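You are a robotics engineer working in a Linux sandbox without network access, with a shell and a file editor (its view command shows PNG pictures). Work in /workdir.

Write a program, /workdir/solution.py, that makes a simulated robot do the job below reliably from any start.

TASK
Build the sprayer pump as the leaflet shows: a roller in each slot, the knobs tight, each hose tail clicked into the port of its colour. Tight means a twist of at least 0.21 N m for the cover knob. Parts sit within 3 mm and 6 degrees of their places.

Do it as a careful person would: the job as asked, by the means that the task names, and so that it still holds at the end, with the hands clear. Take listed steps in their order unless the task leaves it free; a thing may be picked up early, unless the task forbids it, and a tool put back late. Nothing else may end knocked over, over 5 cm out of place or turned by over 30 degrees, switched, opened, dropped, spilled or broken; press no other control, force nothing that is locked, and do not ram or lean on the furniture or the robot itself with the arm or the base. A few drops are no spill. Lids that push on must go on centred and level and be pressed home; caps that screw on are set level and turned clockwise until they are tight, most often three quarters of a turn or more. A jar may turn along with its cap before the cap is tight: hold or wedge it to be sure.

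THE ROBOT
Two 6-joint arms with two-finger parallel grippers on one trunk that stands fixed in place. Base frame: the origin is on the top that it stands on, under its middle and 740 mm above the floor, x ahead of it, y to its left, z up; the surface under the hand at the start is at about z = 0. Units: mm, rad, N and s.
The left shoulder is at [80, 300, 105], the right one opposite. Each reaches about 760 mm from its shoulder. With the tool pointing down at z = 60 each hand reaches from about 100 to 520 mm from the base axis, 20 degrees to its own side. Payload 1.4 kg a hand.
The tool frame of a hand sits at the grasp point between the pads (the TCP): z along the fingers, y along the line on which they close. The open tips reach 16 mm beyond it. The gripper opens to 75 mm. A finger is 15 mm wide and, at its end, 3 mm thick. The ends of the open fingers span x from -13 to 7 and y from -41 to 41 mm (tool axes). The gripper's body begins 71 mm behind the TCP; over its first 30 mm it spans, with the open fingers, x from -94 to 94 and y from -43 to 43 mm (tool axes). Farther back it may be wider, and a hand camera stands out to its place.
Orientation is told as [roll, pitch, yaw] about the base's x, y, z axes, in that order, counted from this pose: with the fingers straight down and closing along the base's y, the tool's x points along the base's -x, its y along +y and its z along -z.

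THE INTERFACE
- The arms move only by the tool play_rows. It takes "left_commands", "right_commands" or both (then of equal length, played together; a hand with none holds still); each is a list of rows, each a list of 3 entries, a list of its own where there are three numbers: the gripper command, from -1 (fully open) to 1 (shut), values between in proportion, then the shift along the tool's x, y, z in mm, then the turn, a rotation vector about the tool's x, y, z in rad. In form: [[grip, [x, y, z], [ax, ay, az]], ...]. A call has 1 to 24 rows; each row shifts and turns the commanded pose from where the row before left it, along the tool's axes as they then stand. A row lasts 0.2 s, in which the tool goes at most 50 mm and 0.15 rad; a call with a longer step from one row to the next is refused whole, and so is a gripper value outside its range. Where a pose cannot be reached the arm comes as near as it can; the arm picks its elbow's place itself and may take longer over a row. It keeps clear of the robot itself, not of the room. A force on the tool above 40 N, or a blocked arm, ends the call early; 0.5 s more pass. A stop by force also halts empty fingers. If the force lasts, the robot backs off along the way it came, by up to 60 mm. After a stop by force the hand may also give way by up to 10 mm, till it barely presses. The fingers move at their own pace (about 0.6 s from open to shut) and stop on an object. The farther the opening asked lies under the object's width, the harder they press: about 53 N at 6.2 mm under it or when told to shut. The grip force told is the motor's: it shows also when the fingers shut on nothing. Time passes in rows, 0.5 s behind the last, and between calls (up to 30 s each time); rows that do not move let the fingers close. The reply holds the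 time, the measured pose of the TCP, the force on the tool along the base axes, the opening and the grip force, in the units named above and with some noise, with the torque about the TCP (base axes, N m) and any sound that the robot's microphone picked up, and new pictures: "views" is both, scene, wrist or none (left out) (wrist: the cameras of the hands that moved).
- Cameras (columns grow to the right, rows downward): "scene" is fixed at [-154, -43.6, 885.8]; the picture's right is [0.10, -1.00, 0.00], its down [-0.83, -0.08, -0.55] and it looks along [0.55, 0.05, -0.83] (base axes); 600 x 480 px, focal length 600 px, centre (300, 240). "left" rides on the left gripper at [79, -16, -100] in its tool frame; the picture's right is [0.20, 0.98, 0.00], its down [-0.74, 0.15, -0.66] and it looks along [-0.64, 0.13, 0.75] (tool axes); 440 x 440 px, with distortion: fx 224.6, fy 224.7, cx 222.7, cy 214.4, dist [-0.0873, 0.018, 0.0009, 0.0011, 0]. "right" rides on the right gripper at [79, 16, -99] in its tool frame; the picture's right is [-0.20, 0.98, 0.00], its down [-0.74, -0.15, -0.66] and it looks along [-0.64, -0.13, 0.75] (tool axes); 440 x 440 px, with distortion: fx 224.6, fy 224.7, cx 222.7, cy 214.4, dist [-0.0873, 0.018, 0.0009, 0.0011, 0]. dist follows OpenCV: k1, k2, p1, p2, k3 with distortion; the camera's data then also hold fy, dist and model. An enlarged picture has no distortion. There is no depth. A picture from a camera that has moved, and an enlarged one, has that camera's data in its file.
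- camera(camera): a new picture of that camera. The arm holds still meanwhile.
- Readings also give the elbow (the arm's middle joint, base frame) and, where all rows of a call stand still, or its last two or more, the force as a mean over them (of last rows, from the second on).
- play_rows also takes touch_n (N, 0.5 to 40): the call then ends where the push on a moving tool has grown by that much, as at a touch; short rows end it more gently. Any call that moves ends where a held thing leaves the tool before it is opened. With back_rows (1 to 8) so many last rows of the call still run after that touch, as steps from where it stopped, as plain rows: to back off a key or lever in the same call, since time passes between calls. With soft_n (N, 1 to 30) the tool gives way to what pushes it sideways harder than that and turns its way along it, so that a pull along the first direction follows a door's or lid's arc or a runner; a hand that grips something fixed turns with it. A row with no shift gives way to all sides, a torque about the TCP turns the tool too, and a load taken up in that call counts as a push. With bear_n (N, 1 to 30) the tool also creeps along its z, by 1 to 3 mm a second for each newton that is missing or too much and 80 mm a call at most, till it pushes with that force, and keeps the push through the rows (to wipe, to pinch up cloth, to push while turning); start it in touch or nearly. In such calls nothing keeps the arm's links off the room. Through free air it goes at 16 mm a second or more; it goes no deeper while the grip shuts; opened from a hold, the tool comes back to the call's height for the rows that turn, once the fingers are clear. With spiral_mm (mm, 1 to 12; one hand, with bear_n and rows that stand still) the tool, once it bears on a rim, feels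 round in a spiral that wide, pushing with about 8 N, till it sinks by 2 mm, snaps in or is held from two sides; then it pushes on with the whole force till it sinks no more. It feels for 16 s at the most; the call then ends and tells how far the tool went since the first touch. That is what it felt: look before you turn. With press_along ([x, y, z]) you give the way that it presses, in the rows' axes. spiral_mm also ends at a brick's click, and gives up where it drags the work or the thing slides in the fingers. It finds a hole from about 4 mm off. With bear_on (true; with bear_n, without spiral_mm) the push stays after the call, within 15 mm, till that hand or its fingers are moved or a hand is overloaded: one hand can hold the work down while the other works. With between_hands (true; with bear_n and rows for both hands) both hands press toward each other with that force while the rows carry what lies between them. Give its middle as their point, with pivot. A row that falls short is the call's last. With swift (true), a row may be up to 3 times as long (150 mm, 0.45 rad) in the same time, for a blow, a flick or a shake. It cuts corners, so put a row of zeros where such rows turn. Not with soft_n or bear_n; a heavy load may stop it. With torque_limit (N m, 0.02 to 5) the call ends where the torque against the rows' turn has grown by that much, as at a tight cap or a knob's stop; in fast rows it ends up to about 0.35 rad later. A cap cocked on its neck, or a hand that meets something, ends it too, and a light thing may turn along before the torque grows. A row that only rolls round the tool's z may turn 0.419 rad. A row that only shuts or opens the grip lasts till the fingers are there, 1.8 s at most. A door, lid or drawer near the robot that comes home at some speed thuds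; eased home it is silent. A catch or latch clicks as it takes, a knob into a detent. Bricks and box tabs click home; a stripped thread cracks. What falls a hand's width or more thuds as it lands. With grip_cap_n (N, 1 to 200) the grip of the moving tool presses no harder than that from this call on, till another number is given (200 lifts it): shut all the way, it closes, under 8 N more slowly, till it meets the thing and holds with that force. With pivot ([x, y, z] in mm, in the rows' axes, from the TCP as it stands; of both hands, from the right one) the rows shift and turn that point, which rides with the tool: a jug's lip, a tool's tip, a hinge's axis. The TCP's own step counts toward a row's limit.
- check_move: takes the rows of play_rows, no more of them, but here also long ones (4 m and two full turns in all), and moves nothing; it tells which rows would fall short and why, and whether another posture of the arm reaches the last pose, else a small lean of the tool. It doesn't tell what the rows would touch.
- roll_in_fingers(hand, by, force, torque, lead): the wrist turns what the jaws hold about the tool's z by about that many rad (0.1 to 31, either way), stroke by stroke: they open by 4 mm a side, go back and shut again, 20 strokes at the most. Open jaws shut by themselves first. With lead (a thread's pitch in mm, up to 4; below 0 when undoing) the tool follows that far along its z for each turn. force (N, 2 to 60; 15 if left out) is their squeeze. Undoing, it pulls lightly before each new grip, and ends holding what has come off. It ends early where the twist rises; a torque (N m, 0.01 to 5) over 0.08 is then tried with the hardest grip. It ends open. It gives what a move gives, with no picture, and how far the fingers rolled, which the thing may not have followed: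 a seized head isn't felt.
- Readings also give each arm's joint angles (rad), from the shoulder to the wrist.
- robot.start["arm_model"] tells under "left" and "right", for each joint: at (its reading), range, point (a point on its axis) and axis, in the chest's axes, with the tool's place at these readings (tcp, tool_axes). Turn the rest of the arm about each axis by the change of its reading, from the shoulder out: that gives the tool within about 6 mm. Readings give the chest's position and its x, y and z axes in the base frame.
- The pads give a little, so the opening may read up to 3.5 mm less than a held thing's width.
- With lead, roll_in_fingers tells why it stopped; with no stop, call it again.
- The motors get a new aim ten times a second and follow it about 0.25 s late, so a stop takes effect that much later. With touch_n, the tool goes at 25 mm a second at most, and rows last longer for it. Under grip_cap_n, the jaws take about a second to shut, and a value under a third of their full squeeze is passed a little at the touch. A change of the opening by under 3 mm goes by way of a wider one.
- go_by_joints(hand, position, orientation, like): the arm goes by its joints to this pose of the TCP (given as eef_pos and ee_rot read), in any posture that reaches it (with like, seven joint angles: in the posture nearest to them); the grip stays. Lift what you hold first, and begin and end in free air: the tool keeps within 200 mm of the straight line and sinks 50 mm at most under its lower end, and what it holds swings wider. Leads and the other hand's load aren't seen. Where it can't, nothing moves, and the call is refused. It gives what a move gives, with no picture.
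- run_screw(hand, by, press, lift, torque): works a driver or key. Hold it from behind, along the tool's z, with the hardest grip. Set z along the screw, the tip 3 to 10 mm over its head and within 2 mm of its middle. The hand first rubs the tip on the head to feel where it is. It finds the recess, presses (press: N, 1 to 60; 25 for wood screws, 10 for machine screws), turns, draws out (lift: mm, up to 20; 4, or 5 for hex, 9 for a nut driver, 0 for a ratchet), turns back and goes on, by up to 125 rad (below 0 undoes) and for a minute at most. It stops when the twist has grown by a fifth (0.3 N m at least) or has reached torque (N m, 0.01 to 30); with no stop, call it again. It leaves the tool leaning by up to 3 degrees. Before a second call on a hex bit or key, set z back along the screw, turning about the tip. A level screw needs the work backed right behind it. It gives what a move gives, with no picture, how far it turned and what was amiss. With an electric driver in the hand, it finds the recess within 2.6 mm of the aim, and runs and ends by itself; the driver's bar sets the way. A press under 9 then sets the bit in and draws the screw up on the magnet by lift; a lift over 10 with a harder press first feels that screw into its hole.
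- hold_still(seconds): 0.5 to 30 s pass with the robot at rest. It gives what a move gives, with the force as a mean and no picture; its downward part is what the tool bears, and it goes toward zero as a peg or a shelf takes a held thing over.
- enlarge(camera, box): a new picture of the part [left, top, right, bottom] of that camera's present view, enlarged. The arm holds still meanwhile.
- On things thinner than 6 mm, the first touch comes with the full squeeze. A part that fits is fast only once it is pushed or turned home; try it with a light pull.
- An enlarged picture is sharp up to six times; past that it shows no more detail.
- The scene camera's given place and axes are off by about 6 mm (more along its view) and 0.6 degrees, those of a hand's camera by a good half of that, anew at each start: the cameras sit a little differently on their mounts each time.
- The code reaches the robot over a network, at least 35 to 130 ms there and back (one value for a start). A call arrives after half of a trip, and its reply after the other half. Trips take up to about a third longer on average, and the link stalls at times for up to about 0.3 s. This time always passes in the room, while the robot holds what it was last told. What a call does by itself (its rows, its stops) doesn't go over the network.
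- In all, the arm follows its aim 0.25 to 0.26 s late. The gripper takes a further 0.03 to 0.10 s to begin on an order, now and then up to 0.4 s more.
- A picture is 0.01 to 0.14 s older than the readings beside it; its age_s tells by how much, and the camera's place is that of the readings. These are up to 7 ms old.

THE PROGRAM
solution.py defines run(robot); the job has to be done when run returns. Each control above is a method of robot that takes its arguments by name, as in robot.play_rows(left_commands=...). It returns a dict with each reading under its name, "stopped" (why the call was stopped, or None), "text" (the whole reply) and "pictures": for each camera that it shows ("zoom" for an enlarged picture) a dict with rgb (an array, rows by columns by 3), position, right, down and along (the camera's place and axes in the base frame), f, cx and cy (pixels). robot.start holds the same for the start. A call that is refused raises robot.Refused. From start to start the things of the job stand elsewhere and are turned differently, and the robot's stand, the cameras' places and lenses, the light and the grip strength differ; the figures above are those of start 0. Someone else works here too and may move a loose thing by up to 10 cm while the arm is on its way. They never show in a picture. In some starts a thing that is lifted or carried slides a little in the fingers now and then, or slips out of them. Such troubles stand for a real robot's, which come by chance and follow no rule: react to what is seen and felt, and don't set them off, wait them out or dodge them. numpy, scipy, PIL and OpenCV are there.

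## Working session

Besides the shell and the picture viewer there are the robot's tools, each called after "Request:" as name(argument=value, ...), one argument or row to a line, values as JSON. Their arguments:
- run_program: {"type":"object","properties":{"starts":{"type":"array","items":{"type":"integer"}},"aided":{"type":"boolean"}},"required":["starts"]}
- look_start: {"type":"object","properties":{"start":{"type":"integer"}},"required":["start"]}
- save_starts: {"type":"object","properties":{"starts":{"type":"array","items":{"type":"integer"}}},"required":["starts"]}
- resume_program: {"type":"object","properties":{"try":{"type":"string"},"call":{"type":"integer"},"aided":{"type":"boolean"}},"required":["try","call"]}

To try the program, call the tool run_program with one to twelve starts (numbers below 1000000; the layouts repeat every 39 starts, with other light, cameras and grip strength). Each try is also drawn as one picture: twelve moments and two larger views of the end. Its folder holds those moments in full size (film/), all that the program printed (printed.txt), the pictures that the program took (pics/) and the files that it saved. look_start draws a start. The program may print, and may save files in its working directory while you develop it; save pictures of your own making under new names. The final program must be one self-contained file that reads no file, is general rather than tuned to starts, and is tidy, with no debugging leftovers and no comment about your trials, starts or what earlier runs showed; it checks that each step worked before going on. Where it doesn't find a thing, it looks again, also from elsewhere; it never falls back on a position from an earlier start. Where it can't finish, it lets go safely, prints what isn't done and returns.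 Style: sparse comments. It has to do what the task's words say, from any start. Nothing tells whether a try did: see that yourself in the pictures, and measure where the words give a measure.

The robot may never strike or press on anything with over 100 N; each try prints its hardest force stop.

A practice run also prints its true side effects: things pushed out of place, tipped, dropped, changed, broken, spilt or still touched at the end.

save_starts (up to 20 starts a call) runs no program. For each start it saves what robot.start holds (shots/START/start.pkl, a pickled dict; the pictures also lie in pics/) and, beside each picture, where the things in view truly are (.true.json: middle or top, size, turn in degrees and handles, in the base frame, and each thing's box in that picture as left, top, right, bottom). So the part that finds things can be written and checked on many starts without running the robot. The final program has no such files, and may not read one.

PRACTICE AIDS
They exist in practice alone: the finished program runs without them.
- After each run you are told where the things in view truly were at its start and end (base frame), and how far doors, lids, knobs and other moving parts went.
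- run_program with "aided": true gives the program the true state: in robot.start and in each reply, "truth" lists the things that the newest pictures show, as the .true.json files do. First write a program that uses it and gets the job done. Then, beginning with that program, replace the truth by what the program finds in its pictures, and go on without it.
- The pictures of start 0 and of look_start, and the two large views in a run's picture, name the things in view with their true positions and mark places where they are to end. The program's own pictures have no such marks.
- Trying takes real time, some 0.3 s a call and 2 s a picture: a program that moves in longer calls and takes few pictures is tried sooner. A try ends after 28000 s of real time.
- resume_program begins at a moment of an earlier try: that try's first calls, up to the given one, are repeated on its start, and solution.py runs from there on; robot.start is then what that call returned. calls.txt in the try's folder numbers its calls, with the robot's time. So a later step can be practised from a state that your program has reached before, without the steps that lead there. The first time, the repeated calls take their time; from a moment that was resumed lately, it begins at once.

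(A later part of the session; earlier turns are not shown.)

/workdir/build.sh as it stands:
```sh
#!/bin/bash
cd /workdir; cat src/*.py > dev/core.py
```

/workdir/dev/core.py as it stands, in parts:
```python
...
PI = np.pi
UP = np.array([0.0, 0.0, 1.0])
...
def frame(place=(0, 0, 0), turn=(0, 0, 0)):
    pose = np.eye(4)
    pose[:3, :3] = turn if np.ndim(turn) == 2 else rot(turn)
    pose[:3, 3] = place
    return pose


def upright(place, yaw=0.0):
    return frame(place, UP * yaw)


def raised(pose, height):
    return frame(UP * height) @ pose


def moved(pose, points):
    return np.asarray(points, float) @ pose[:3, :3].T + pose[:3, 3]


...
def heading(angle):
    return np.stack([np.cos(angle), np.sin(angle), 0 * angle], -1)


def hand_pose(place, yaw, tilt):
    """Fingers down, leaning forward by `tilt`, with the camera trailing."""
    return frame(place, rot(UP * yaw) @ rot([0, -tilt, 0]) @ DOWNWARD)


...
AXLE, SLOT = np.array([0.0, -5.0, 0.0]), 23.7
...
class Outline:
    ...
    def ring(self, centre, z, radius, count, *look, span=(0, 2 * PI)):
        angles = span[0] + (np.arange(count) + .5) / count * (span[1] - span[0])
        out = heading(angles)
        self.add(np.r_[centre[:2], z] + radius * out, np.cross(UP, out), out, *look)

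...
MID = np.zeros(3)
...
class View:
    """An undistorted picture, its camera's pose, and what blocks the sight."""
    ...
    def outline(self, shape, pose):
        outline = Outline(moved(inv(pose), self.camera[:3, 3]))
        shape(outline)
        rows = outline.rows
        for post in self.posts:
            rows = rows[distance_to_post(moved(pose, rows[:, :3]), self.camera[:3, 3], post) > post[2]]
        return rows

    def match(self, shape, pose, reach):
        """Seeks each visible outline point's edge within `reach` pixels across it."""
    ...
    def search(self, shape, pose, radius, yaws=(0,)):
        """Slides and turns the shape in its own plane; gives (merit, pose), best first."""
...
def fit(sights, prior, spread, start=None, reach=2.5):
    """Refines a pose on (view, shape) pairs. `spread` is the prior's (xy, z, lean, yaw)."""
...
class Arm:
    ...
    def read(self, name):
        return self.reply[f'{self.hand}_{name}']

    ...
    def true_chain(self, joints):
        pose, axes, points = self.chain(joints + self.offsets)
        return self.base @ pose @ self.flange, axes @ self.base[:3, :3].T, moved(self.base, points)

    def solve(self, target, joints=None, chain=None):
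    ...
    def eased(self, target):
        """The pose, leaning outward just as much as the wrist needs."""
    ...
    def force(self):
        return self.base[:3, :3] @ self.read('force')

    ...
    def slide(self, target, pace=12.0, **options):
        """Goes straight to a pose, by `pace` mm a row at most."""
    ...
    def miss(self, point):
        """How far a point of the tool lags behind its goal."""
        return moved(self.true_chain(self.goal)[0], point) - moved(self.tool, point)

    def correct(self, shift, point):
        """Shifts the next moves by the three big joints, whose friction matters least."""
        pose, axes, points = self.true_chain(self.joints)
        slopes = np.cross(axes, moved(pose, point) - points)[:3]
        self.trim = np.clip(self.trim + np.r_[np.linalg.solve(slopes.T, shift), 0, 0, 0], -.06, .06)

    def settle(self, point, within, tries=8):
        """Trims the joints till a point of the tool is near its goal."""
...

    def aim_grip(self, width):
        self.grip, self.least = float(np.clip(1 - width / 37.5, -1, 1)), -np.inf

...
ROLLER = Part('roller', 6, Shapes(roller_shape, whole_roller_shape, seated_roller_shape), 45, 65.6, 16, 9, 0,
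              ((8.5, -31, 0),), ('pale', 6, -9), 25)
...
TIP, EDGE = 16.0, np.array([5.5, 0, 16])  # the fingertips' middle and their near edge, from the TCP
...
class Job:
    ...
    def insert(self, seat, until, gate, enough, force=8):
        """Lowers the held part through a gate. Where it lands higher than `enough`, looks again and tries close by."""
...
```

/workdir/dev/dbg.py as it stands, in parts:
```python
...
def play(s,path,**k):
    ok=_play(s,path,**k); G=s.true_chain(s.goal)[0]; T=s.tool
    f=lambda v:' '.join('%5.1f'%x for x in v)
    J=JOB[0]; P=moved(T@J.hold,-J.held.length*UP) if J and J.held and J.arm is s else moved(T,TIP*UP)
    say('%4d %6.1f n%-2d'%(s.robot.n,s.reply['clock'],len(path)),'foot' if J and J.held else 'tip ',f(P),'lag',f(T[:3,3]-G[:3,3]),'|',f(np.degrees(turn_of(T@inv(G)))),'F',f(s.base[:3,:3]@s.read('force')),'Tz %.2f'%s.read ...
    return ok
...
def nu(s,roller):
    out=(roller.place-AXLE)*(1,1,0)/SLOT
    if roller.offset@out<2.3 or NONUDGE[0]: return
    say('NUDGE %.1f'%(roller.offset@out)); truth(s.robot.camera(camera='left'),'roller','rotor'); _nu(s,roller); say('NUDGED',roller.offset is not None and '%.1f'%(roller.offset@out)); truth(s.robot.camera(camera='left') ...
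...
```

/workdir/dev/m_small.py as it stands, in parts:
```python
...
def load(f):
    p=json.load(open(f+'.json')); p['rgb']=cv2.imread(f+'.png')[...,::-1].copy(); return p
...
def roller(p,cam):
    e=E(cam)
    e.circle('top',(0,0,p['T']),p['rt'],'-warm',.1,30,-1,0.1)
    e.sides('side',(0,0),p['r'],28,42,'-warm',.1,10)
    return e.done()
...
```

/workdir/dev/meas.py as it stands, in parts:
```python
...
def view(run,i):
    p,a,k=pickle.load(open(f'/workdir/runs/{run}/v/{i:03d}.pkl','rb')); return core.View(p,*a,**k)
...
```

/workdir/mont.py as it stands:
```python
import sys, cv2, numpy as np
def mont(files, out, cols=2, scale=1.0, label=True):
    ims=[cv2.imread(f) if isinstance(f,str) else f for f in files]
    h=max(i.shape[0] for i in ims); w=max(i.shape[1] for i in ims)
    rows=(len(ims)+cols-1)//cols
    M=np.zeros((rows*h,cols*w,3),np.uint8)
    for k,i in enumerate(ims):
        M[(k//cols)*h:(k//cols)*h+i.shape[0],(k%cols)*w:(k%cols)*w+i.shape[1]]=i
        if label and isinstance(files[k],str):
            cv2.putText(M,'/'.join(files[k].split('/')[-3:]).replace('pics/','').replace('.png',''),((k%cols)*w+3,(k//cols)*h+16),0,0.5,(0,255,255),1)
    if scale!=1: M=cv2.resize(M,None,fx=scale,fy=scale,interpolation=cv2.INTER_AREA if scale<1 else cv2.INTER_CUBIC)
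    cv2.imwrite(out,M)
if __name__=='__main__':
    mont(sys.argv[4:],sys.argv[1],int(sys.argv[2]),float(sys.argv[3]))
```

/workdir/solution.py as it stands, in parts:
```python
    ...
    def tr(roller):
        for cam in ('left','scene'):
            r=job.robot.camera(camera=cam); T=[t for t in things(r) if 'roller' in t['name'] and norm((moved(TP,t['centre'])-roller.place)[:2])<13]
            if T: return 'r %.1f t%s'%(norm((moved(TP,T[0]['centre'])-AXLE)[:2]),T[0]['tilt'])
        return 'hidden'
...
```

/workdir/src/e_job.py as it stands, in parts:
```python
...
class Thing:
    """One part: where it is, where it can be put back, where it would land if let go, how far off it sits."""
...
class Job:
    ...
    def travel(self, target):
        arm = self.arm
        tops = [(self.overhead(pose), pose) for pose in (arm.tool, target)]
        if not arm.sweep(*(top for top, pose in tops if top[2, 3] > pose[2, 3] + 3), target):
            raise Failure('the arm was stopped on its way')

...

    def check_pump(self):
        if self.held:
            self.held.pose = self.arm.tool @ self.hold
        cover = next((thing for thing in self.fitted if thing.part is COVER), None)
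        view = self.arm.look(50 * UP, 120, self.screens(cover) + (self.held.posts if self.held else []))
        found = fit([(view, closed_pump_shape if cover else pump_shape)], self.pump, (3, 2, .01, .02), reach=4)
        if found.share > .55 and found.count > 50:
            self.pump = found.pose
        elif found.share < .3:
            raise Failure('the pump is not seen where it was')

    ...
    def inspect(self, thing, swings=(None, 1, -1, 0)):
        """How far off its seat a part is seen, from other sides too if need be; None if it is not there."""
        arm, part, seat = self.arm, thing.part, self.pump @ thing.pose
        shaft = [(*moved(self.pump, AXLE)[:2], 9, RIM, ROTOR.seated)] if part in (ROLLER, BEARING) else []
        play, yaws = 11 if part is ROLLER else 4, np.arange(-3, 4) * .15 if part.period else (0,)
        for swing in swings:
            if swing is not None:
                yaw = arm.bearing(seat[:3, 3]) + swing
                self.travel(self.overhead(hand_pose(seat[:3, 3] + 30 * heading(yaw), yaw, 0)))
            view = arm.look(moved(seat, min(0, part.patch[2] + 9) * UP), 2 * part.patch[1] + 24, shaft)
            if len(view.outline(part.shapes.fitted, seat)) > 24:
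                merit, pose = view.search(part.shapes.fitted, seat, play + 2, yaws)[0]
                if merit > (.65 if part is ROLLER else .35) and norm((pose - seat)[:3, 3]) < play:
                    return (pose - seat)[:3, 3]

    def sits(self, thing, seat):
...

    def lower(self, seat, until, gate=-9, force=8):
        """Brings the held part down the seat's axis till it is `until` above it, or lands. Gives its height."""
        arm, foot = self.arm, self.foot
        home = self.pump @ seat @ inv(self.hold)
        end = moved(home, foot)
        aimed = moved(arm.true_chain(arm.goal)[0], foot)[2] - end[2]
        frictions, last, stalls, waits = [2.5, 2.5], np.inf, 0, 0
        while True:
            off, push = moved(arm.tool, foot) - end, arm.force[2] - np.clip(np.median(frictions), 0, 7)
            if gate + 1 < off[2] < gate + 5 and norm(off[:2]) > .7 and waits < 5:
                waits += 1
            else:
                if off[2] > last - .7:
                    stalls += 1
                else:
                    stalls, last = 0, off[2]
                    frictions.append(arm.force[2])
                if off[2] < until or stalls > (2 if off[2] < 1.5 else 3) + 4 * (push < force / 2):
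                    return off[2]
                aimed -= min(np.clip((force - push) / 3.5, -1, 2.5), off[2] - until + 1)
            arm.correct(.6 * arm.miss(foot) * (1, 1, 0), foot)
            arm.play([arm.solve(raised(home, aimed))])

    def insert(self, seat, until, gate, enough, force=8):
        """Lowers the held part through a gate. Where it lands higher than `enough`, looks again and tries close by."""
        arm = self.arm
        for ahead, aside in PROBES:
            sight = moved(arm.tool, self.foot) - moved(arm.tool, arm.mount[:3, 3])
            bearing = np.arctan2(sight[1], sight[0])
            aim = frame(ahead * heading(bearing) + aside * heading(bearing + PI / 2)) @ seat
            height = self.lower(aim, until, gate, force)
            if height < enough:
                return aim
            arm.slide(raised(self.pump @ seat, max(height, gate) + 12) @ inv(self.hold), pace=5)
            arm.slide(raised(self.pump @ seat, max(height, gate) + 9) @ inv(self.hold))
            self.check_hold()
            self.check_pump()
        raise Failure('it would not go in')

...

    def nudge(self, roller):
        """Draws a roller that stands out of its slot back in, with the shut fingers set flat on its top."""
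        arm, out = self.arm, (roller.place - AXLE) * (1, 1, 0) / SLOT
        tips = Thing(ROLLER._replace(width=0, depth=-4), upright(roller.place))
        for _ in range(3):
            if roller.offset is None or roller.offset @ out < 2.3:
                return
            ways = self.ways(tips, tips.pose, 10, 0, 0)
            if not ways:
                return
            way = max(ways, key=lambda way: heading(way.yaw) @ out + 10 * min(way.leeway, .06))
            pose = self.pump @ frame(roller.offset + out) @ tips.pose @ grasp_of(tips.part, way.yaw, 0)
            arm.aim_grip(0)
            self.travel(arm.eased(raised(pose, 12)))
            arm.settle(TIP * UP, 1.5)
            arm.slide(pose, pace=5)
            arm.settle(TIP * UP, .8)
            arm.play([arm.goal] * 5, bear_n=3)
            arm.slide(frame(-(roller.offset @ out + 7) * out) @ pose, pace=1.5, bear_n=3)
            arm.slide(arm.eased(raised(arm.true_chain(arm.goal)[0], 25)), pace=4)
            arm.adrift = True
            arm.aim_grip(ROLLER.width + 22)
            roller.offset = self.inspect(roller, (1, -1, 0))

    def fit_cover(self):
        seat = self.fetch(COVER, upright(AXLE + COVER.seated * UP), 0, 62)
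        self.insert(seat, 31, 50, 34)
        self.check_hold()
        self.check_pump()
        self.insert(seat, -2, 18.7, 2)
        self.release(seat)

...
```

Request:
resume_program(
  try="030_start5",
  call=362,
  aided=true,
)

```text
start 5: the program ran to its end; ended at 529 s after 89 calls; force stops 0; side effects: none; picture: runs/036_start5/film.png
truly, at the start (base frame, mm): rotor middle [537.0, 134.0, 60.0], turned -135.0 degrees; roller middle [527.0, 258.0, 30.0], turned -135.0 degrees; roller middle [491.0, 223.0, 30.0], turned -135.0 degrees; roller middle [456.0, 187.0, 30.0], turned -135.0 degrees; roller middle [490.0, 295.0, 30.0], turned -135.0 degrees; roller middle [455.0, 260.0, 30.0], turned -135.0 degrees; roller middle [419.0, 224.0, 30.0], turned -135.0 degrees; pump cover middle [261.0, -140.0, 39.0], turned -135.0 degrees; bearing middle [329.0, 166.0, 24.0], turned -135.0 degrees; cover knob middle [202.0, -4.0, 26.0], turned -135.0 degrees; cover knob middle [158.0, -47.0, 26.0], turned -135.0 degrees; cover knob middle [114.0, -91.0, 26.0], turned -135.0 degrees; green hose tail middle [279.0, 117.0, 43.0], turned -135.0 degrees; lid middle [315.0, -428.0, 173.0], turned -135.0 degrees; spray can middle [315.0, -428.0, 89.0], turned -135.0 degrees; pump body middle [370.0, 40.0, 49.0], turned -135.0 degrees
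truly, at the end (base frame, mm): rotor middle [361.0, 50.0, 70.0], turned -133.0 degrees; roller middle [390.0, 42.0, 50.0], turned -128.0 degrees; roller middle [368.0, 26.0, 50.0], turned 174.0 degrees; roller middle [345.0, 32.0, 50.0], turned 136.0 degrees; roller middle [381.0, 70.0, 50.0], turned -103.0 degrees; roller middle [354.0, 72.0, 50.0], turned -62.0 degrees; roller middle [338.0, 55.0, 50.0], turned 76.0 degrees; pump cover middle [261.0, -140.0, 39.0], turned -135.0 degrees; bearing middle [329.0, 166.0, 24.0], turned -135.0 degrees; cover knob middle [202.0, -4.0, 26.0], turned -135.0 degrees; cover knob middle [158.0, -47.0, 26.0], turned -135.0 degrees; cover knob middle [114.0, -91.0, 26.0], turned -135.0 degrees; green hose tail middle [279.0, 117.0, 43.0], turned -135.0 degrees; lid middle [315.0, -428.0, 173.0], turned -135.0 degrees; pump body middle [370.0, 40.0, 49.0], turned -135.0 degrees; sprayer pump board middle [357.0, 53.0, 15.0], turned -135.0 degrees
roller 3 [23. -4. 66.]
    r 29.0 t0 est 28.5
    r 23.4 t0 est 24.5
roller 4 [-24.  -5.  66.]
    r 29.0 t0 est 24.8
roller 5 [11. 16. 66.]
    r 30.3 t0 est 31.2
    r 24.3 t0 est 25.5
roller 6 [-13.  16.  66.]
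    r 30.1 t0 est 28.9
    r 30.1 t0 est 28.4
    r 31.0 t0 est 30.2
    r 30.1 t0 est 30.2
```

```bash
cd /workdir && grep -v "^  fit\|^   T" runs/036_start5/dbg.txt | cut -c1-170 | tail -75
```

```text
  SEAT roller [-1.11  0.3   0.  ]
  SEATT roller est seat (-24.36 -5.57 66.32 yaw 30.0 lean 0.02 -0.05) true [-29.   -5.4  50. ] 32.0 0 [34.0, 65.0]
 383  444.6 n4  tip  -17.4  33.1 139.1 lag  -1.5  -0.3   0.2 |   0.1   0.4  -0.2 F   2.0 -10.2  -5.9 Tz -0.05 s0 1.0 w 37.9 0.0  
  SEATV roller v96 merit 1.00 off [2.69 7.18 0.  ]
  SEAT roller [2.69 7.18 0.  ]
  SEATT roller est seat (10.83 15.50 66.32 yaw -52.5 lean 0.02 -0.05) true [14.8 21.4 50. ] 309.0 0 [34.0, 65.0]
NUDGE 7.5
 388  453.6 n34 tip   13.3  20.1  82.5 lag  -0.5  -4.4   0.1 |  -0.1   0.2   0.5 F   0.2  -0.3   2.6 Tz 0.05 s0 1.0 w 0.2 43.9  
 389  454.4 n1  tip   13.5  26.7  82.4 lag  -0.4   2.0  -0.0 |   0.6   0.1   0.5 F  -0.2  -4.5  -0.3 Tz 0.01 s0 1.0 w 0.2 44.6  
 390  455.3 n1  tip   14.0  25.3  81.0 lag   0.1   0.7  -1.4 |   0.3   0.1   0.4 F   0.6   5.8   3.8 Tz 0.03 s0 1.0 w 0.2 44.0  
 391  456.5 n3  tip   13.7  28.3  70.6 lag  -0.2   4.4   0.3 |   1.1   0.4   0.3 F  -0.5 -10.3  -3.5 Tz 0.03 s0 1.0 w 0.2 43.7  
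 392  457.3 n1  tip   14.3  24.1  69.5 lag   0.4   0.5  -0.9 |   0.1   0.2   0.2 F   0.1  -6.3  -2.2 Tz 0.05 s0 1.0 w 0.2 43.7  
 393  458.1 n1  tip   14.3  22.5  69.0 lag   0.4  -1.0  -1.3 |  -0.3   0.2  -0.0 F   0.3   6.3   2.1 Tz 0.05 s0 0.2 w 0.2 44.1  
 394  459.0 n1  tip   14.5  23.6  71.7 lag   0.6  -0.0   1.3 |   0.0   0.2  -0.1 F   1.0  -9.1  -3.2 Tz 0.03 s0 -0.6 w 0.2 43.7  
 395  459.8 n1  tip   14.5  22.6  71.0 lag   0.6  -0.9   0.6 |  -0.2   0.1  -0.0 F   0.9   5.7   0.7 Tz 0.02 s0 -0.6 w 0.2 43.5  
 396  460.6 n1  tip   14.5  22.6  70.9 lag   0.5  -0.9   0.5 |  -0.2   0.0  -0.0 F   0.4  -6.9  -3.4 Tz 0.04 s0 -1.0 w 0.2 43.5  
 397  461.4 n1  tip   13.7  25.5  72.1 lag  -0.3   1.8   1.8 |   0.3   0.0   0.1 F   0.3 -12.0  -4.0 Tz 0.02 s0 -1.0 w 0.2 44.3  
 398  462.2 n1  tip   13.1  22.7  69.4 lag  -0.8  -0.7  -0.9 |  -0.3   0.1   0.1 F   1.1   4.8   3.3 Tz 0.05 s0 -1.0 w 0.2 44.3  
 399  463.1 n1  tip   13.2  23.3  69.6 lag  -0.7  -0.2  -0.7 |  -0.2   0.0   0.1 F  -0.5  -8.5  -3.2 Tz 0.06 s0 -1.0 w 0.2 43.8  
 400  463.9 n1  tip   12.8  23.7  70.6 lag  -1.1   0.2   0.3 |  -0.1   0.0   0.2 F  -0.0  -8.9  -2.5 Tz 0.04 s0 -0.2 w 0.2 44.1  
 401  465.7 n5  tip   13.0  20.9  64.3 lag  -1.0  -2.4  -6.1 |  -0.9  -0.0   0.2 F   1.7   9.3   5.0 Tz 0.06 s0 -0.2 w 0.2 44.0  {'bear_n': 3}
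 402  468.3 n10 tip    8.7  14.4  63.8 lag   1.4   3.5  -6.5 |   0.5  -0.1  -0.2 F   0.9   9.1   5.5 Tz 0.05 s0 -1.0 w 0.2 43.8  {'bear_n': 3}
 403  470.4 n7  tip    8.9  12.7  85.8 lag   1.6   1.0  -9.6 |  -0.4  -0.4  -0.2 F   0.0   9.7   2.9 Tz -0.02 s0 -1.0 w 0.2 43.5  
  ANCHOR left ok [-0.14 -0.49 0.40 | 0.06 -0.00 -0.00]
 406  479.3 n34 tip  -15.8  32.3 138.9 lag   0.1  -1.0   0.0 |  -0.1   0.5  -0.7 F  -0.0   3.0   2.2 Tz -0.04 s0 -1.0 w 37.7 0.1  
  SEATV roller v97 merit 0.98 off [0.8  1.63 0.  ]
  SEAT roller [0.8  1.63 0.  ]
  SEATT roller est seat (10.83 15.50 66.32 yaw -52.5 lean 0.02 -0.05) true [11.3 16.5 50. ] 309.0 0 [34.0, 65.0]
NUDGED 1.8
 410  480.9 n3  tip  -41.4  29.4 138.9 lag  -0.6  -2.3   0.0 |   0.1   0.5  -0.4 F   3.0  -8.7  -4.9 Tz 0.01 s0 -1.0 w 37.7 0.1  
  SEATV roller v98 merit 1.00 off [-1.09  5.34  0.  ]
  SEAT roller [-1.09  5.34  0.  ]
  SEATT roller est seat (-13.04 15.34 66.33 yaw -15.0 lean 0.02 -0.05) true [-15.6  20.7  50. ] 5.0 0 [34.0, 65.0]
NUDGE 5.2
 414  483.7 n7  tip  -15.1  21.5  84.6 lag  -0.5  -0.8   2.2 |   1.0  -0.3  -0.4 F  -0.1  -1.4   2.0 Tz -0.03 s0 1.0 w 0.0 43.7  
 415  484.5 n1  tip  -15.1  22.4  82.3 lag  -0.4   0.4  -0.0 |   0.0  -0.2  -0.1 F   2.9 -11.0  -3.9 Tz -0.04 s0 1.0 w 0.0 43.8  
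 416  485.8 n3  tip  -14.2  21.5  69.8 lag   0.4  -0.0  -0.5 |  -0.1  -0.1  -0.1 F   1.3  -4.7  -0.2 Tz -0.07 s0 1.0 w 0.0 44.3  
 417  487.4 n5  tip  -13.1  18.8  63.9 lag   1.5  -2.6  -6.5 |  -0.8  -0.2   0.1 F  -2.0   9.6   6.7 Tz -0.04 s0 1.0 w 0.0 43.7  {'bear_n': 3}
 418  489.9 n9  tip   -9.4  11.9  65.0 lag  -1.3   1.1  -5.3 |  -0.1   0.2   0.2 F  -2.4   8.1   6.8 Tz -0.05 s0 1.0 w 0.0 43.4  {'bear_n': 3}
 419  491.9 n7  tip   -9.4  12.1  87.0 lag  -1.1   0.4  -8.4 |  -0.7   0.4   0.3 F  -2.1   8.5   1.3 Tz 0.01 s0 1.0 w 0.0 43.2  
  ANCHOR left ok [-0.32 -0.24 0.21 | 0.00 -0.00 0.00]
 421  494.9 n7  tip  -42.1  32.1 138.1 lag  -1.2   0.4  -0.7 |   0.2   0.6   0.5 F   2.0  -9.6  -5.8 Tz 0.04 s0 -1.0 w 37.9 0.1  
  SEATV roller v99 merit 1.00 off [-1.3   4.56  0.  ]
  SEAT roller [-1.3   4.56  0.  ]
  SEATT roller est seat (-13.04 15.34 66.33 yaw -15.0 lean 0.02 -0.05) true [-15.6  20.7  50. ] 5.0 0 [34.0, 65.0]
 424  497.5 n7  tip  -17.4  23.1  84.4 lag  -2.5   1.6   2.1 |   0.9  -0.1  -0.2 F   0.4  -4.2  -0.3 Tz -0.08 s0 1.0 w 0.1 43.7  
 425  498.3 n1  tip  -15.8  22.0  82.8 lag  -0.9   0.7   0.4 |   0.4  -0.1  -0.1 F  -1.0   0.3   1.7 Tz -0.05 s0 1.0 w 0.1 44.4  
 426  499.6 n3  tip  -13.2  20.0  71.4 lag   1.7  -0.8   1.1 |   0.1  -0.1  -0.1 F   2.1  -8.2  -2.1 Tz -0.03 s0 1.0 w 0.1 44.2  
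 427  500.4 n1  tip  -12.8  20.6  70.3 lag   2.1  -0.2  -0.0 |  -0.1  -0.1  -0.2 F   1.0  -5.8  -1.8 Tz -0.08 s0 0.2 w 0.1 43.7  
 428  501.2 n1  tip  -14.0  20.4  69.2 lag   0.9  -0.2  -1.1 |  -0.4  -0.1  -0.1 F   2.7  -9.6  -3.2 Tz 0.00 s0 -1.0 w 0.1 43.6  
 429  502.0 n1  tip  -14.6  20.0  69.4 lag   0.2  -0.7  -0.9 |  -0.3  -0.2   0.1 F  -1.2   4.3   2.1 Tz -0.03 s0 -1.0 w 0.1 44.0  
 430  502.9 n1  tip  -14.9  20.4  69.7 lag  -0.1  -0.3  -0.6 |  -0.2  -0.2   0.1 F   1.1  -8.7  -3.4 Tz -0.02 s0 -1.0 w 0.1 43.6  
 431  504.5 n5  tip  -14.9  17.5  64.3 lag  -0.1  -3.0  -6.0 |  -0.9  -0.4   0.2 F  -1.9   8.3   4.8 Tz -0.05 s0 -1.0 w 0.1 44.0  {'bear_n': 3}
 432  506.7 n8  tip  -11.9  11.6  64.6 lag  -3.4   1.0  -5.7 |   0.1  -0.1   0.5 F  -2.8   7.3   6.3 Tz -0.04 s0 1.0 w 0.1 44.1  {'bear_n': 3}
 433  508.8 n7  tip  -11.4  12.3  86.9 lag  -2.6   0.9  -8.5 |  -0.3   0.2   0.4 F  -1.6   6.3   0.2 Tz 0.04 s0 1.0 w 0.1 43.3  
  ANCHOR left ok [-0.14 -0.16 0.31 | 0.00 -0.00 -0.00]
 435  512.1 n7  tip  -42.2  34.0 139.6 lag  -1.3   2.3   0.8 |   0.3   0.7   0.6 F   3.4 -10.3  -5.3 Tz 0.06 s0 -1.0 w 38.1 0.1  
  SEATV roller v100 merit 1.00 off [-2.66  5.76  0.01]
  SEAT roller [-2.66  5.76  0.01]
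  SEATT roller est seat (-13.04 15.34 66.33 yaw -15.0 lean 0.02 -0.05) true [-16.3  21.4  50. ] 4.0 0 [34.0, 65.0]
 438  514.5 n6  tip  -16.6  24.7  84.9 lag  -0.3   2.0   2.5 |   0.7  -0.1  -0.2 F  -0.9   0.0   1.5 Tz -0.07 s0 1.0 w 0.0 43.6  
 439  515.3 n1  tip  -16.5  22.5  82.0 lag  -0.3  -0.0  -0.3 |   0.1  -0.2  -0.1 F   0.8  -9.3  -2.2 Tz 0.03 s0 1.0 w 0.0 44.0  
 440  516.5 n3  tip  -15.6  21.2  70.9 lag   0.6  -0.9   0.6 |   0.2  -0.4  -0.1 F   0.1  -3.5   1.6 Tz -0.01 s0 1.0 w 0.0 43.7  
 441  517.4 n1  tip  -15.7  21.9  69.2 lag   0.4  -0.1  -1.1 |  -0.1  -0.4  -0.2 F   1.8 -10.5  -2.4 Tz 0.00 s0 1.0 w 0.0 44.0  
 442  518.2 n1  tip  -15.4  22.2  69.5 lag   0.8   0.2  -0.8 |   0.1  -0.3  -0.2 F   2.2 -10.3  -3.4 Tz -0.03 s0 0.2 w 0.0 43.4  
 443  519.0 n1  tip  -16.0  22.3  69.5 lag   0.1   0.3  -0.8 |   0.1  -0.3  -0.1 F   0.9  -4.4  -0.4 Tz -0.06 s0 -0.2 w 0.0 43.6  
 444  520.6 n5  tip  -15.5  18.8  64.3 lag   0.6  -3.0  -6.1 |  -0.7  -0.5  -0.2 F  -0.4   6.2   7.4 Tz -0.03 s0 0.2 w 0.0 43.6  {'bear_n': 3}
 445  523.3 n10 tip  -11.1  11.1  65.3 lag  -2.2   0.8  -5.1 |   0.0  -0.4   0.1 F  -2.1   8.6   5.9 Tz -0.06 s0 1.0 w 0.0 43.8  {'bear_n': 3}
 446  525.3 n7  tip  -11.1  10.9  85.4 lag  -2.1  -0.1 -10.0 |  -0.6  -0.2   0.1 F  -0.6   1.1  -3.7 Tz 0.01 s0 0.6 w 0.0 44.0  
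  ANCHOR left ok [-0.09 -0.03 0.30 | -0.06 0.06 -0.00]
 448  528.7 n7  tip  -42.1  31.2 139.1 lag  -1.3  -0.5   0.3 |   0.2   0.3   0.4 F  -0.8   2.6   2.7 Tz 0.06 s0 -1.0 w 38.1 0.2  
  SEATV roller v101 merit 1.00 off [-2.66  5.76  0.01]
  SEAT roller [-2.66  5.76  0.01]
  SEATT roller est seat (-13.04 15.34 66.33 yaw -15.0 lean 0.02 -0.05) true [-15.6  20.7  50. ] 7.0 0 [34.0, 65.0]
NUDGED 6.5
```

```bash
cd /workdir && grep "SEATV" runs/036_start5/dbg.txt | cut -c1-170; ls runs/036_start5/v | head -30
```

```text
  SEATV roller v93 merit 1.00 off [ 4.87 -0.   -0.  ]
  SEATV roller v94 merit 1.00 off [ 0.81 -0.   -0.  ]
  SEATV roller v95 merit 1.00 off [-1.11  0.3   0.  ]
  SEATV roller v96 merit 1.00 off [2.69 7.18 0.  ]
  SEATV roller v97 merit 0.98 off [0.8  1.63 0.  ]
  SEATV roller v98 merit 1.00 off [-1.09  5.34  0.  ]
  SEATV roller v99 merit 1.00 off [-1.3   4.56  0.  ]
  SEATV roller v100 merit 1.00 off [-2.66  5.76  0.01]
  SEATV roller v101 merit 1.00 off [-2.66  5.76  0.01]
093.jpg
093.pkl
094.jpg
094.pkl
095.jpg
095.pkl
096.jpg
096.pkl
097.jpg
097.pkl
098.jpg
098.pkl
099.jpg
099.pkl
100.jpg
100.pkl
101.jpg
101.pkl
```

```bash
cd /workdir && cat > tmp/n2.py <<'E'
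import re,glob,numpy as np,sys
np.set_printoptions(suppress=True,precision=1,linewidth=200)
R=[]
for run in sys.argv[1:]:
  for d in sorted(glob.glob('/workdir/runs/%s_start*'%run)):
    L=open(d+'/dbg.txt').read().split('\n'); off=None
    for i,l in enumerate(L):
        if l.startswith('STEP'): step=l.split()[2]
        m=re.match(r'  SEATV roller v(\d+) merit (\S+) off \[(.*?)\]',l)
        if m: off=np.array(m[3].split(),float); v=m[1]
        if l.startswith('  SEATT roller'):
            t=re.search(r'est seat \((\S+) (\S+) (\S+) .* true \[(.*?)\] \S+ (\S+)',l); tr=np.array(t[4].split(),float)
            seat=np.array([float(t[1]),float(t[2])+5]); out=seat/np.linalg.norm(seat)
            R.append((int(step),23.7+off[:2]@out,np.hypot(tr[0],tr[1]+5.4),d.split('/')[-1],v))
A=np.array([r[:3] for r in R])
for k in range(1,7):
    a=A[A[:,0]==k]; e=a[:,1]-a[:,2]; print(k,len(a),'err mean %.2f sd %.2f min %.1f max %.1f'%(e.mean(),e.std(),e.min(),e.max()),'est max %.1f true max %.1f'%(a[:,1].max(),a[:,2].max()))
print([ (r[0],round(r[1],1),round(r[2],1),r[3],r[4]) for r in R if r[1]>25.5 or r[2]>25.8])
E
python3 tmp/n2.py 028 029 030; python3 mont.py /tmp/m.png 3 0.8 runs/036_start5/v/09[3-8].jpg
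```

```text
Traceback (most recent call last):
  File "/workdir/tmp/n2.py", line 14, in <module>
    R.append((int(step),23.7+off[:2]@out,np.hypot(tr[0],tr[1]+5.4),d.split('/')[-1],v))
              ~~~^^^^^^
ValueError: invalid literal for int() with base 10: 'of'
```

View /tmp/m.png

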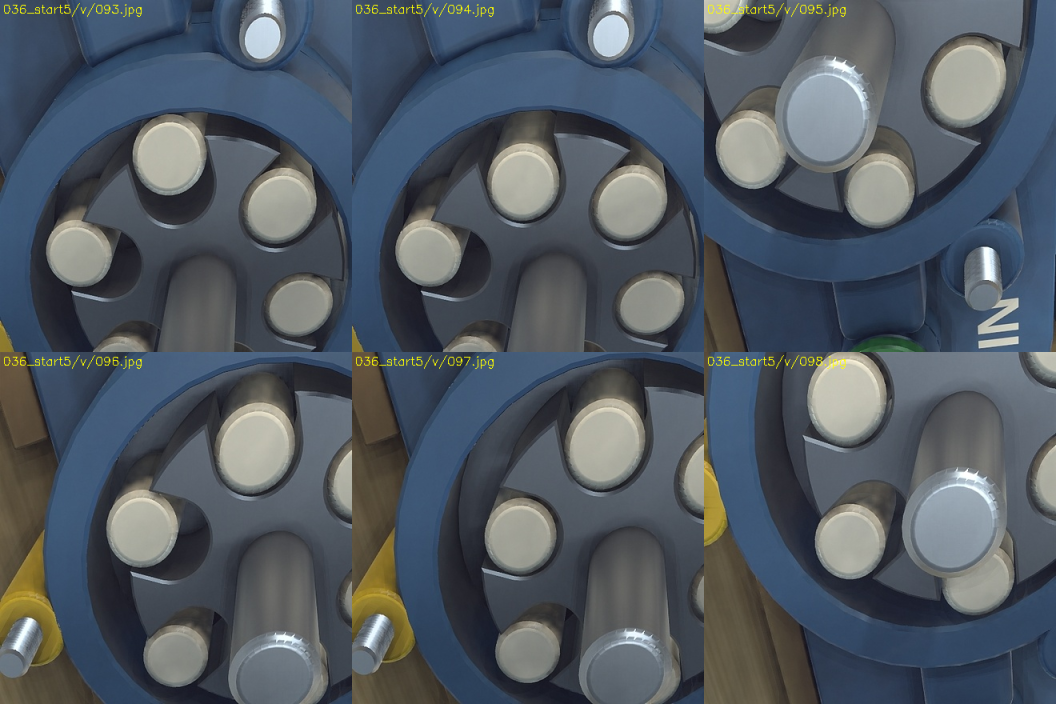

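```bash
cd /workdir && cat > tmp/n3.py <<'E'
import re,glob,sys,pickle; sys.path.insert(0,'/workdir/dev')
from core import *
np.set_printoptions(suppress=True,precision=1,linewidth=200)
R=[]
def rim_shape(o):
    o.ring(MID, 66.0, 37.86, 90, 'warm', .2)
for run in sys.argv[1:]:
  for d in sorted(glob.glob('/workdir/runs/%s_start*'%run)):
    L=open(d+'/dbg.txt').read().split('\n'); off=None
    for i,l in enumerate(L):
        m=re.match(r'  SEATV roller v(\d+) merit (\S+) off \[(.*?)\]',l)
        if m: off=np.array(m[3].split(),float); v=int(m[1])
        if l.startswith('  SEAT roller None'): off=None
        if l.startswith('  SEATT roller') and off is not None:
            t=re.search(r'est seat \((\S+) (\S+) (\S+) .* true \[(.*?)\] \S+ (\S+)',l); tr=np.array(t[4].split(),float)
            seat=np.array([float(t[1]),float(t[2]),float(t[3])]); out=(seat-AXLE)[:2]/norm((seat-AXLE)[:2])
            if norm(tr[:2]-seat[:2])>12: continue
            pic,a,k=pickle.load(open(d+'/v/%03d.pkl'%v,'rb')); view=View(pic,*a,**k)
            pump=frame((0,0,seat[2]-65.6))
            f=fit([(view,pump_shape)],pump,(3,2,.01,.02),reach=4)
            m,pose=view.search(seated_roller_shape,f.pose@frame((*(AXLE[:2]+23.7*out),65.6)),13)[0]
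            p=(inv(f.pose)@pose)[:3,3]-AXLE
            g=fit([(view,seated_roller_shape)],pose,(2,.1,.003,.01),reach=1.5); q=(inv(f.pose)@g.pose)[:3,3]-AXLE
            R.append((round(np.arctan2(out[1],out[0])/PI*3)%6,np.hypot(tr[0],tr[1]+5.4),23.7+off[:2]@out,p[:2]@out,q[:2]@out,f.share,f.count,g.share,d.split('/')[-1],v))
A=np.array([r[:8] for r in R])
for k in range(6):
    a=A[A[:,0]==k]
    if len(a): print(k,len(a),*('| mean %.2f sd %.2f min %.1f max %.1f'%(e.mean(),e.std(),e.min(),e.max()) for e in (a[:,2:5]-a[:,1:2]).T),'share',a[:,5].min().round(2),a[:,6].min())
for r in R:
    if max(r[1:5])>25.6: print(np.array(r[:8]),*r[8:])
E
python3 tmp/n3.py 033 034 035 036; python3 tmp/n3.py 029
```

```text
0 6 | mean -0.67 sd 1.18 min -2.8 max 1.2 | mean 0.07 sd 0.38 min -0.4 max 0.5 | mean 0.11 sd 0.16 min -0.1 max 0.4 share 0.68 48.0
1 7 | mean -0.63 sd 1.07 min -2.1 max 0.9 | mean 0.05 sd 0.71 min -1.4 max 1.2 | mean 0.14 sd 0.49 min -0.4 max 1.1 share 0.72 50.0
2 12 | mean -1.55 sd 0.56 min -2.5 max -0.4 | mean -0.33 sd 0.26 min -0.6 max 0.4 | mean -0.02 sd 0.25 min -0.4 max 0.3 share 0.51 35.0
3 7 | mean -0.84 sd 1.72 min -4.2 max 1.3 | mean 0.50 sd 0.56 min -0.4 max 1.3 | mean 0.03 sd 0.29 min -0.5 max 0.4 share 0.57 43.0
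[ 0.  29.  26.2 28.6 28.9  0.7 49.   0.7] 033_start10 99
[ 3.  27.6 26.  27.7 27.5  0.7 51.   0.9] 033_start10 101
[ 1.  33.5 32.1 33.6 33.2  0.7 59.   0.7] 033_start10 103
[ 2.  26.5 24.9 26.2 26.7  0.7 44.   0.9] 033_start10 105
[ 0.  27.6 26.4 27.7 28.   0.8 57.   1. ] 034_start4 93
[ 3.  29.  27.7 29.3 28.9  0.7 51.   1. ] 034_start4 95
[ 1.  30.9 28.8 29.5 30.5  0.8 62.   0.8] 034_start4 97
[ 1.  25.6 25.4 25.9 26.1  0.8 63.   0.8] 034_start4 98
[ 2.  31.4 28.9 31.8 31.6  0.6 42.   1. ] 034_start4 99
[ 2.  28.2 26.  27.7 27.8  0.7 44.   0.9] 034_start4 100
[ 2.  26.3 25.4 25.9 26.6  0.7 45.   1. ] 034_start4 101
[ 3.  29.7 28.6 29.4 29.2  0.6 48.   0.7] 035_start13 108
[ 1.  31.6 30.  31.7 31.6  0.7 50.   0.8] 035_start13 110
[ 2.  31.6 30.  31.4 31.5  0.6 39.   0.9] 035_start13 111
[ 2.  31.6 30.  31.4 31.4  0.6 38.   0.7] 035_start13 112
[ 2.  31.6 30.5 31.4 31.4  0.6 41.   0.7] 035_start13 113
[ 2.  31.6 30.  31.4 31.4  0.6 42.   0.7] 035_start13 114
[ 0.  29.  28.6 28.6 29.2  0.9 69.   1. ] 036_start5 93
[ 3.  29.  24.8 29.4 29.1  0.6 43.   1. ] 036_start5 95
[ 1.  30.6 31.3 31.  31.   0.8 59.   1. ] 036_start5 96
[ 2.  30.4 28.8 29.8 30.6  0.5 35.   1. ] 036_start5 98
[ 2.  30.4 28.2 29.8 30.5  0.5 36.   1. ] 036_start5 99
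[ 2.  31.4 30.  30.9 31.1  0.6 39.   1. ] 036_start5 100
[ 2.  30.4 30.  29.8 30.7  0.5 35.   1. ] 036_start5 101
0 19 | mean 0.50 sd 0.87 min -1.0 max 2.1 | mean 0.05 sd 0.78 min -1.4 max 1.2 | mean 0.07 sd 0.38 min -0.6 max 0.8 share 0.36 25.0
1 30 | mean -0.69 sd 0.76 min -2.8 max 0.7 | mean -0.16 sd 0.52 min -1.1 max 1.0 | mean -0.03 sd 0.33 min -0.5 max 0.6 share 0.72 35.0
2 30 | mean -0.55 sd 0.92 min -2.2 max 2.2 | mean -0.36 sd 0.60 min -1.6 max 1.2 | mean -0.04 sd 0.41 min -0.8 max 1.5 share 0.63 43.0
3 29 | mean -0.75 sd 0.76 min -2.0 max 1.5 | mean 0.43 sd 0.52 min -0.5 max 1.4 | mean -0.10 sd 0.35 min -0.7 max 0.7 share 0.56 33.0
4 14 | mean 0.83 sd 0.49 min 0.0 max 1.7 | mean 0.70 sd 0.57 min -0.6 max 1.7 | mean 0.45 sd 0.50 min -0.5 max 1.7 share 0.26 13.0
5 13 | mean 0.91 sd 0.57 min -0.5 max 1.9 | mean 0.70 sd 0.64 min -0.9 max 1.7 | mean 0.38 sd 0.74 min -0.6 max 1.8 share 0.35 17.0
[ 5.  24.2 26.1 25.2 25.4  0.5 25.   0.3] 029_start0 44
[ 4.  24.4 26.1 25.5 24.8  0.3 13.   0.8] 029_start0 54
[ 0.  28.3 27.8 27.8 28.   0.4 25.   0.6] 029_start10 63
[ 3.  27.6 26.1 27.8 27.4  0.7 55.   0.8] 029_start10 75
[ 3.  27.6 26.1 27.8 27.2  0.7 53.   0.8] 029_start10 76
[ 3.  26.9 26.1 27.  27.   0.7 54.   0.8] 029_start10 77
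[ 3.  26.9 26.1 27.  26.9  0.7 51.   0.8] 029_start10 78
[ 1.  31.8 31.7 32.1 31.5  0.7 56.   0.6] 029_start10 88
[ 1.  31.8 31.  32.1 31.4  0.8 60.   0.6] 029_start10 89
[ 1.  31.8 32.  32.1 31.4  0.8 63.   0.6] 029_start10 90
[ 1.  31.8 31.7 32.1 32.3  0.8 63.   0.6] 029_start10 91
[ 2.  30.4 30.  29.8 30.3  0.7 47.   0.5] 029_start10 102
[ 2.  30.4 30.  29.8 30.3  0.7 46.   0.5] 029_start10 103
[ 2.  30.4 29.4 29.8 30.4  0.7 46.   0.5] 029_start10 104
[ 2.  31.4 29.4 29.8 30.6  0.7 47.   0.5] 029_start10 105
[ 0.  26.9 27.7 26.1 26.9  0.9 74.   0.8] 029_start13 68
[ 3.  29.  28.4 28.6 28.7  0.6 33.   0.6] 029_start13 78
[ 1.  30.6 30.  30.6 30.6  0.8 59.   0.8] 029_start13 89
[ 1.  30.6 29.4 30.6 30.8  0.8 59.   0.8] 029_start13 90
[ 1.  30.6 29.4 30.6 30.9  0.8 57.   0.9] 029_start13 91
[ 1.  31.6 28.9 30.6 31.1  0.8 58.   0.7] 029_start13 92
[ 2.  28.4 26.6 28.4 28.4  0.7 46.   0.7] 029_start13 103
[ 2.  28.4 26.6 28.4 28.4  0.7 49.   0.7] 029_start13 104
[ 2.  28.7 26.6 28.4 28.5  0.6 45.   0.7] 029_start13 105
[ 2.  28.7 27.8 28.  28.5  0.7 47.   0.7] 029_start13 106
[ 4.  25.4 26.1 24.8 24.9  0.7 37.   0.9] 029_start2 54
[ 2.  26.5 24.3 25.8 26.3  0.7 46.   1. ] 029_start3 92
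[ 0.  28.3 27.8 26.9 27.7  0.5 25.   0.6] 029_start4 65
[ 3.  27.6 26.2 28.6 27.8  0.7 53.   1. ] 029_start4 76
[ 3.  27.6 27.  27.8 27.6  0.7 57.   1. ] 029_start4 77
[ 3.  27.6 27.  27.8 27.4  0.7 54.   1. ] 029_start4 78
[ 3.  27.6 26.2 27.8 27.3  0.7 55.   1. ] 029_start4 79
[ 1.  34.8 34.3 34.6 34.3  0.8 43.   0.8] 029_start4 90
[ 1.  33.9 32.9 33.9 34.1  0.7 59.   0.8] 029_start4 91
[ 1.  33.9 32.9 32.8 33.8  0.7 59.   0.9] 029_start4 92
[ 1.  33.9 33.  32.8 33.7  0.7 55.   0.8] 029_start4 93
[ 2.  29.4 29.4 29.1 29.4  0.7 45.   1. ] 029_start4 103
[ 2.  29.4 30.  29.1 29.4  0.7 45.   0.9] 029_start4 104
[ 2.  29.4 29.4 29.1 29.4  0.7 45.   0.9] 029_start4 105
[ 2.  29.4 30.  29.1 29.4  0.7 45.   1. ] 029_start4 106
[ 3.  29.  27.  29.4 28.9  0.7 53.   1. ] 029_start5 79
[ 3.  29.7 28.4 29.4 29.2  0.7 53.   1. ] 029_start5 80
[ 3.  29.7 27.7 29.4 29.3  0.7 54.   1. ] 029_start5 81
[ 3.  29.  27.7 29.4 29.3  0.7 55.   1. ] 029_start5 82
[ 0.  28.3 27.7 27.8 28.1  0.5 33.   0.6] 029_start6 62
[ 0.  25.5 26.1 25.3 25.6  0.7 51.   0.9] 029_start6 63
[ 3.  27.6 26.9 27.8 26.9  0.6 45.   0.9] 029_start6 74
[ 3.  24.7 25.3 26.1 25.4  0.7 54.   0.9] 029_start6 75
[ 1.  30.9 30.4 31.  31.1  0.8 37.   0.7] 029_start6 85
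[ 1.  30.9 29.6 29.8 30.6  0.9 70.   0.8] 029_start6 86
[ 1.  29.7 30.4 29.8 30.2  0.8 68.   0.9] 029_start6 87
[ 1.  29.7 28.7 29.8 29.7  0.9 70.   1. ] 029_start6 88
[ 2.  29.2 28.3 28.4 29.4  0.7 44.   0.8] 029_start6 99
[ 2.  31.4 30.1 30.2 30.8  0.7 45.   0.7] 029_start6 100
[ 2.  30.2 29.4 30.2 30.3  0.7 45.   0.8] 029_start6 101
[ 2.  30.4 29.4 30.2 30.3  0.6 43.   0.7] 029_start6 102
[ 0.  29.  28.  28.6 28.9  0.6 40.   0.8] 029_start7 62
[ 3.  27.6 27.8 27.8 27.1  0.6 49.   1. ] 029_start7 73
[ 3.  27.6 27.  28.6 27.8  0.6 46.   0.9] 029_start7 74
[ 3.  27.6 27.8 28.6 27.8  0.6 46.   1. ] 029_start7 75
[ 3.  27.6 27.  28.6 27.5  0.6 47.   0.9] 029_start7 76
[ 1.  31.6 31.1 31.4 32.   0.8 35.   0.9] 029_start7 85
[ 1.  31.6 29.9 31.4 31.7  0.8 64.   1. ] 029_start7 86
[ 1.  31.6 29.9 31.4 31.5  0.7 58.   1. ] 029_start7 87
[ 1.  31.6 29.9 30.7 31.3  0.8 63.   1. ] 029_start7 88
[ 2.  27.5 27.1 27.7 27.8  0.7 46.   1. ] 029_start7 98
[ 2.  27.5 27.6 27.7 27.9  0.7 45.   1. ] 029_start7 99
[ 2.  28.4 28.2 27.7 28.   0.7 46.   1. ] 029_start7 100
[ 2.  27.5 28.2 27.7 28.   0.6 44.   1. ] 029_start7 101
[ 5.  25.7 25.2 25.9 25.2  0.6 28.   0.8] 029_start8 44
[ 0.  27.6 27.7 26.9 27.3  0.5 35.   0.9] 029_start8 62
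[ 3.  26.9 27.1 27.8 27.   0.7 52.   1. ] 029_start8 73
[ 3.  26.9 26.3 27.8 26.8  0.7 55.   1. ] 029_start8 74
[ 3.  26.9 26.3 27.  26.6  0.7 53.   1. ] 029_start8 75
[ 3.  26.9 25.3 27.  26.4  0.7 52.   1. ] 029_start8 76
[ 1.  30.4 30.3 30.3 30.2  0.7 35.   0.7] 029_start8 85
[ 1.  29.4 29.9 30.3 29.9  0.8 62.   0.8] 029_start8 86
[ 1.  31.4 31.7 31.4 31.1  0.8 58.   0.8] 029_start8 87
[ 1.  30.4 30.6 31.4 30.9  0.7 54.   0.8] 029_start8 88
[ 2.  28.4 27.8 27.3 28.1  0.7 47.   1. ] 029_start8 98
[ 2.  28.4 27.8 27.3 27.9  0.7 46.   1. ] 029_start8 99
[ 2.  28.4 27.8 27.3 28.2  0.7 46.   1. ] 029_start8 100
[ 2.  27.5 27.1 27.3 27.5  0.7 45.   1. ] 029_start8 101
```

```bash
cd /workdir && python3 - <<'E'
import sys; sys.path.insert(0,'/workdir/tmp'); from ed import *
s=open(J).read()
a=s.index('    def lower(self, seat, until'); b=s.index('    def insert(self')
s=s[:a]+'''    def lower(self, seat, until, gate=-9, force=8):
        return self.arm.lower(self.pump @ seat @ inv(self.hold), self.foot, until, gate, force)

'''+s[b:]
a=s.index('    def nudge(self, roller):'); b=s.index('    def fit_cover(self):')
s=s[:a]+'''    def nudge(self, roller):
        """Draws a roller that stands out of its slot back in, with the shut fingers set flat on its top."""
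        arm, out = self.arm, (roller.place - AXLE) * (1, 1, 0) / SLOT
        tips = Thing(ROLLER._replace(width=0, depth=-4), upright(roller.place))
        for beyond in (2, 3.5, 2.5, 1):
            ways = roller.offset is not None and roller.offset @ out > 2.5 and self.ways(tips, tips.pose, 10, 0, 0)
            if not ways:
                return
            way = max(ways, key=lambda way: heading(way.yaw) @ out + 10 * min(way.leeway, .06))
            pose = self.pump @ hand_pose(roller.place + roller.offset + beyond * out + TIP * UP, way.yaw, 0)
            arm.aim_grip(0)
            self.travel(arm.eased(raised(pose, 20)))
            arm.settle(TIP * UP, 1.5)
            arm.slide(raised(pose, 10), pace=5)
            arm.lower(pose, TIP * UP, -4, 1, 4)
            arm.slide(frame(-(roller.offset @ out + 8) * out) @ arm.true_chain(arm.goal)[0], pace=1.5, bear_n=3)
            arm.slide(arm.eased(raised(arm.true_chain(arm.goal)[0], 30)), pace=4)
            arm.adrift = True
            arm.aim_grip(ROLLER.width + 22)
            roller.offset = self.inspect(roller, (1, -1, 0))

'''+s[b:]
open(J,'w').write(s)
sub(A,'''    def aim_grip(self, width):''','''    def lower(self, home, point, until, gate, force):
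        """Brings a point of the tool straight down till it is `until` above home, or lands. Gives its height."""
        end = moved(home, point)
        aimed = moved(self.true_chain(self.goal)[0], point)[2] - end[2]
        frictions, last, stalls, waits = [2.5, 2.5], np.inf, 0, 0
        while True:
            off, push = moved(self.tool, point) - end, self.force[2] - np.clip(np.median(frictions), 0, 7)
            if gate + 1 < off[2] < gate + 5 and norm(off[:2]) > .7 and waits < 5:
                waits += 1
            else:
                if off[2] > last - .7:
                    stalls += 1
                else:
                    stalls, last = 0, off[2]
                    frictions.append(self.force[2])
                if off[2] < until or stalls > (2 if off[2] < 1.5 else 3) + 4 * (push < force / 2):
                    return off[2]
                aimed -= min(np.clip((force - push) / 3.5, -1, 2.5), off[2] - until + 1)
            self.correct(.6 * self.miss(point) * (1, 1, 0), point)
            self.play([self.solve(raised(home, aimed))])

    def aim_grip(self, width):''')
sub(J,'''            if len(view.outline(part.shapes.fitted, seat)) > 24:
                merit, pose = view.search(part.shapes.fitted, seat, play + 2, yaws)[0]
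                if merit > (.65 if part is ROLLER else .35) and norm((pose - seat)[:3, 3]) < play:
                    return (pose - seat)[:3, 3]
''','''            if part is ROLLER:
                self.follow_pump(view, pump_shape, 30)
                seat = self.pump @ thing.pose
            if len(view.outline(part.shapes.fitted, seat)) > 24:
                merit, pose = view.search(part.shapes.fitted, seat, play + 2, yaws)[0]
                if merit > (.65 if part is ROLLER else .35) and norm((pose - seat)[:3, 3]) < play:
                    return (fit([(view, part.shapes.fitted)], pose, (2, .1, .003, .01), reach=1.5).pose - seat)[:3, 3]
''')
sub(J,'''    def check_pump(self):
''','''    def follow_pump(self, view, shape, edges):
        """Updates the pump's pose from a view. Gives the share of its outline that was seen."""
        found = fit([(view, shape)], self.pump, (3, 2, .01, .02), reach=4)
        if found.share > .5 and found.count > edges:
            self.pump = found.pose
        return found.share

    def check_pump(self):
''')
sub(J,'''        found = fit([(view, closed_pump_shape if cover else pump_shape)], self.pump, (3, 2, .01, .02), reach=4)
        if found.share > .55 and found.count > 50:
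            self.pump = found.pose
        elif found.share < .3:
''','''        if self.follow_pump(view, closed_pump_shape if cover else pump_shape, 50) < .3:
''')
E
./build.sh; sed -i 's/if roller.offset@out<2.3 or/if roller.offset@out<2.5 or/' dev/dbg.py; grep -h "fit v.* \(closed_\)\?pump " runs/029_start*/dbg.txt | awk '{print $(NF-2)}' | sort -n | head -20 | tr '\n' ' '
```

```text
0.63 0.64 0.66 0.66 0.67 0.67 0.67 0.68 0.68 0.68 0.68 0.68 0.69 0.69 0.69 0.69 0.69 0.69 0.69 0.70 
```

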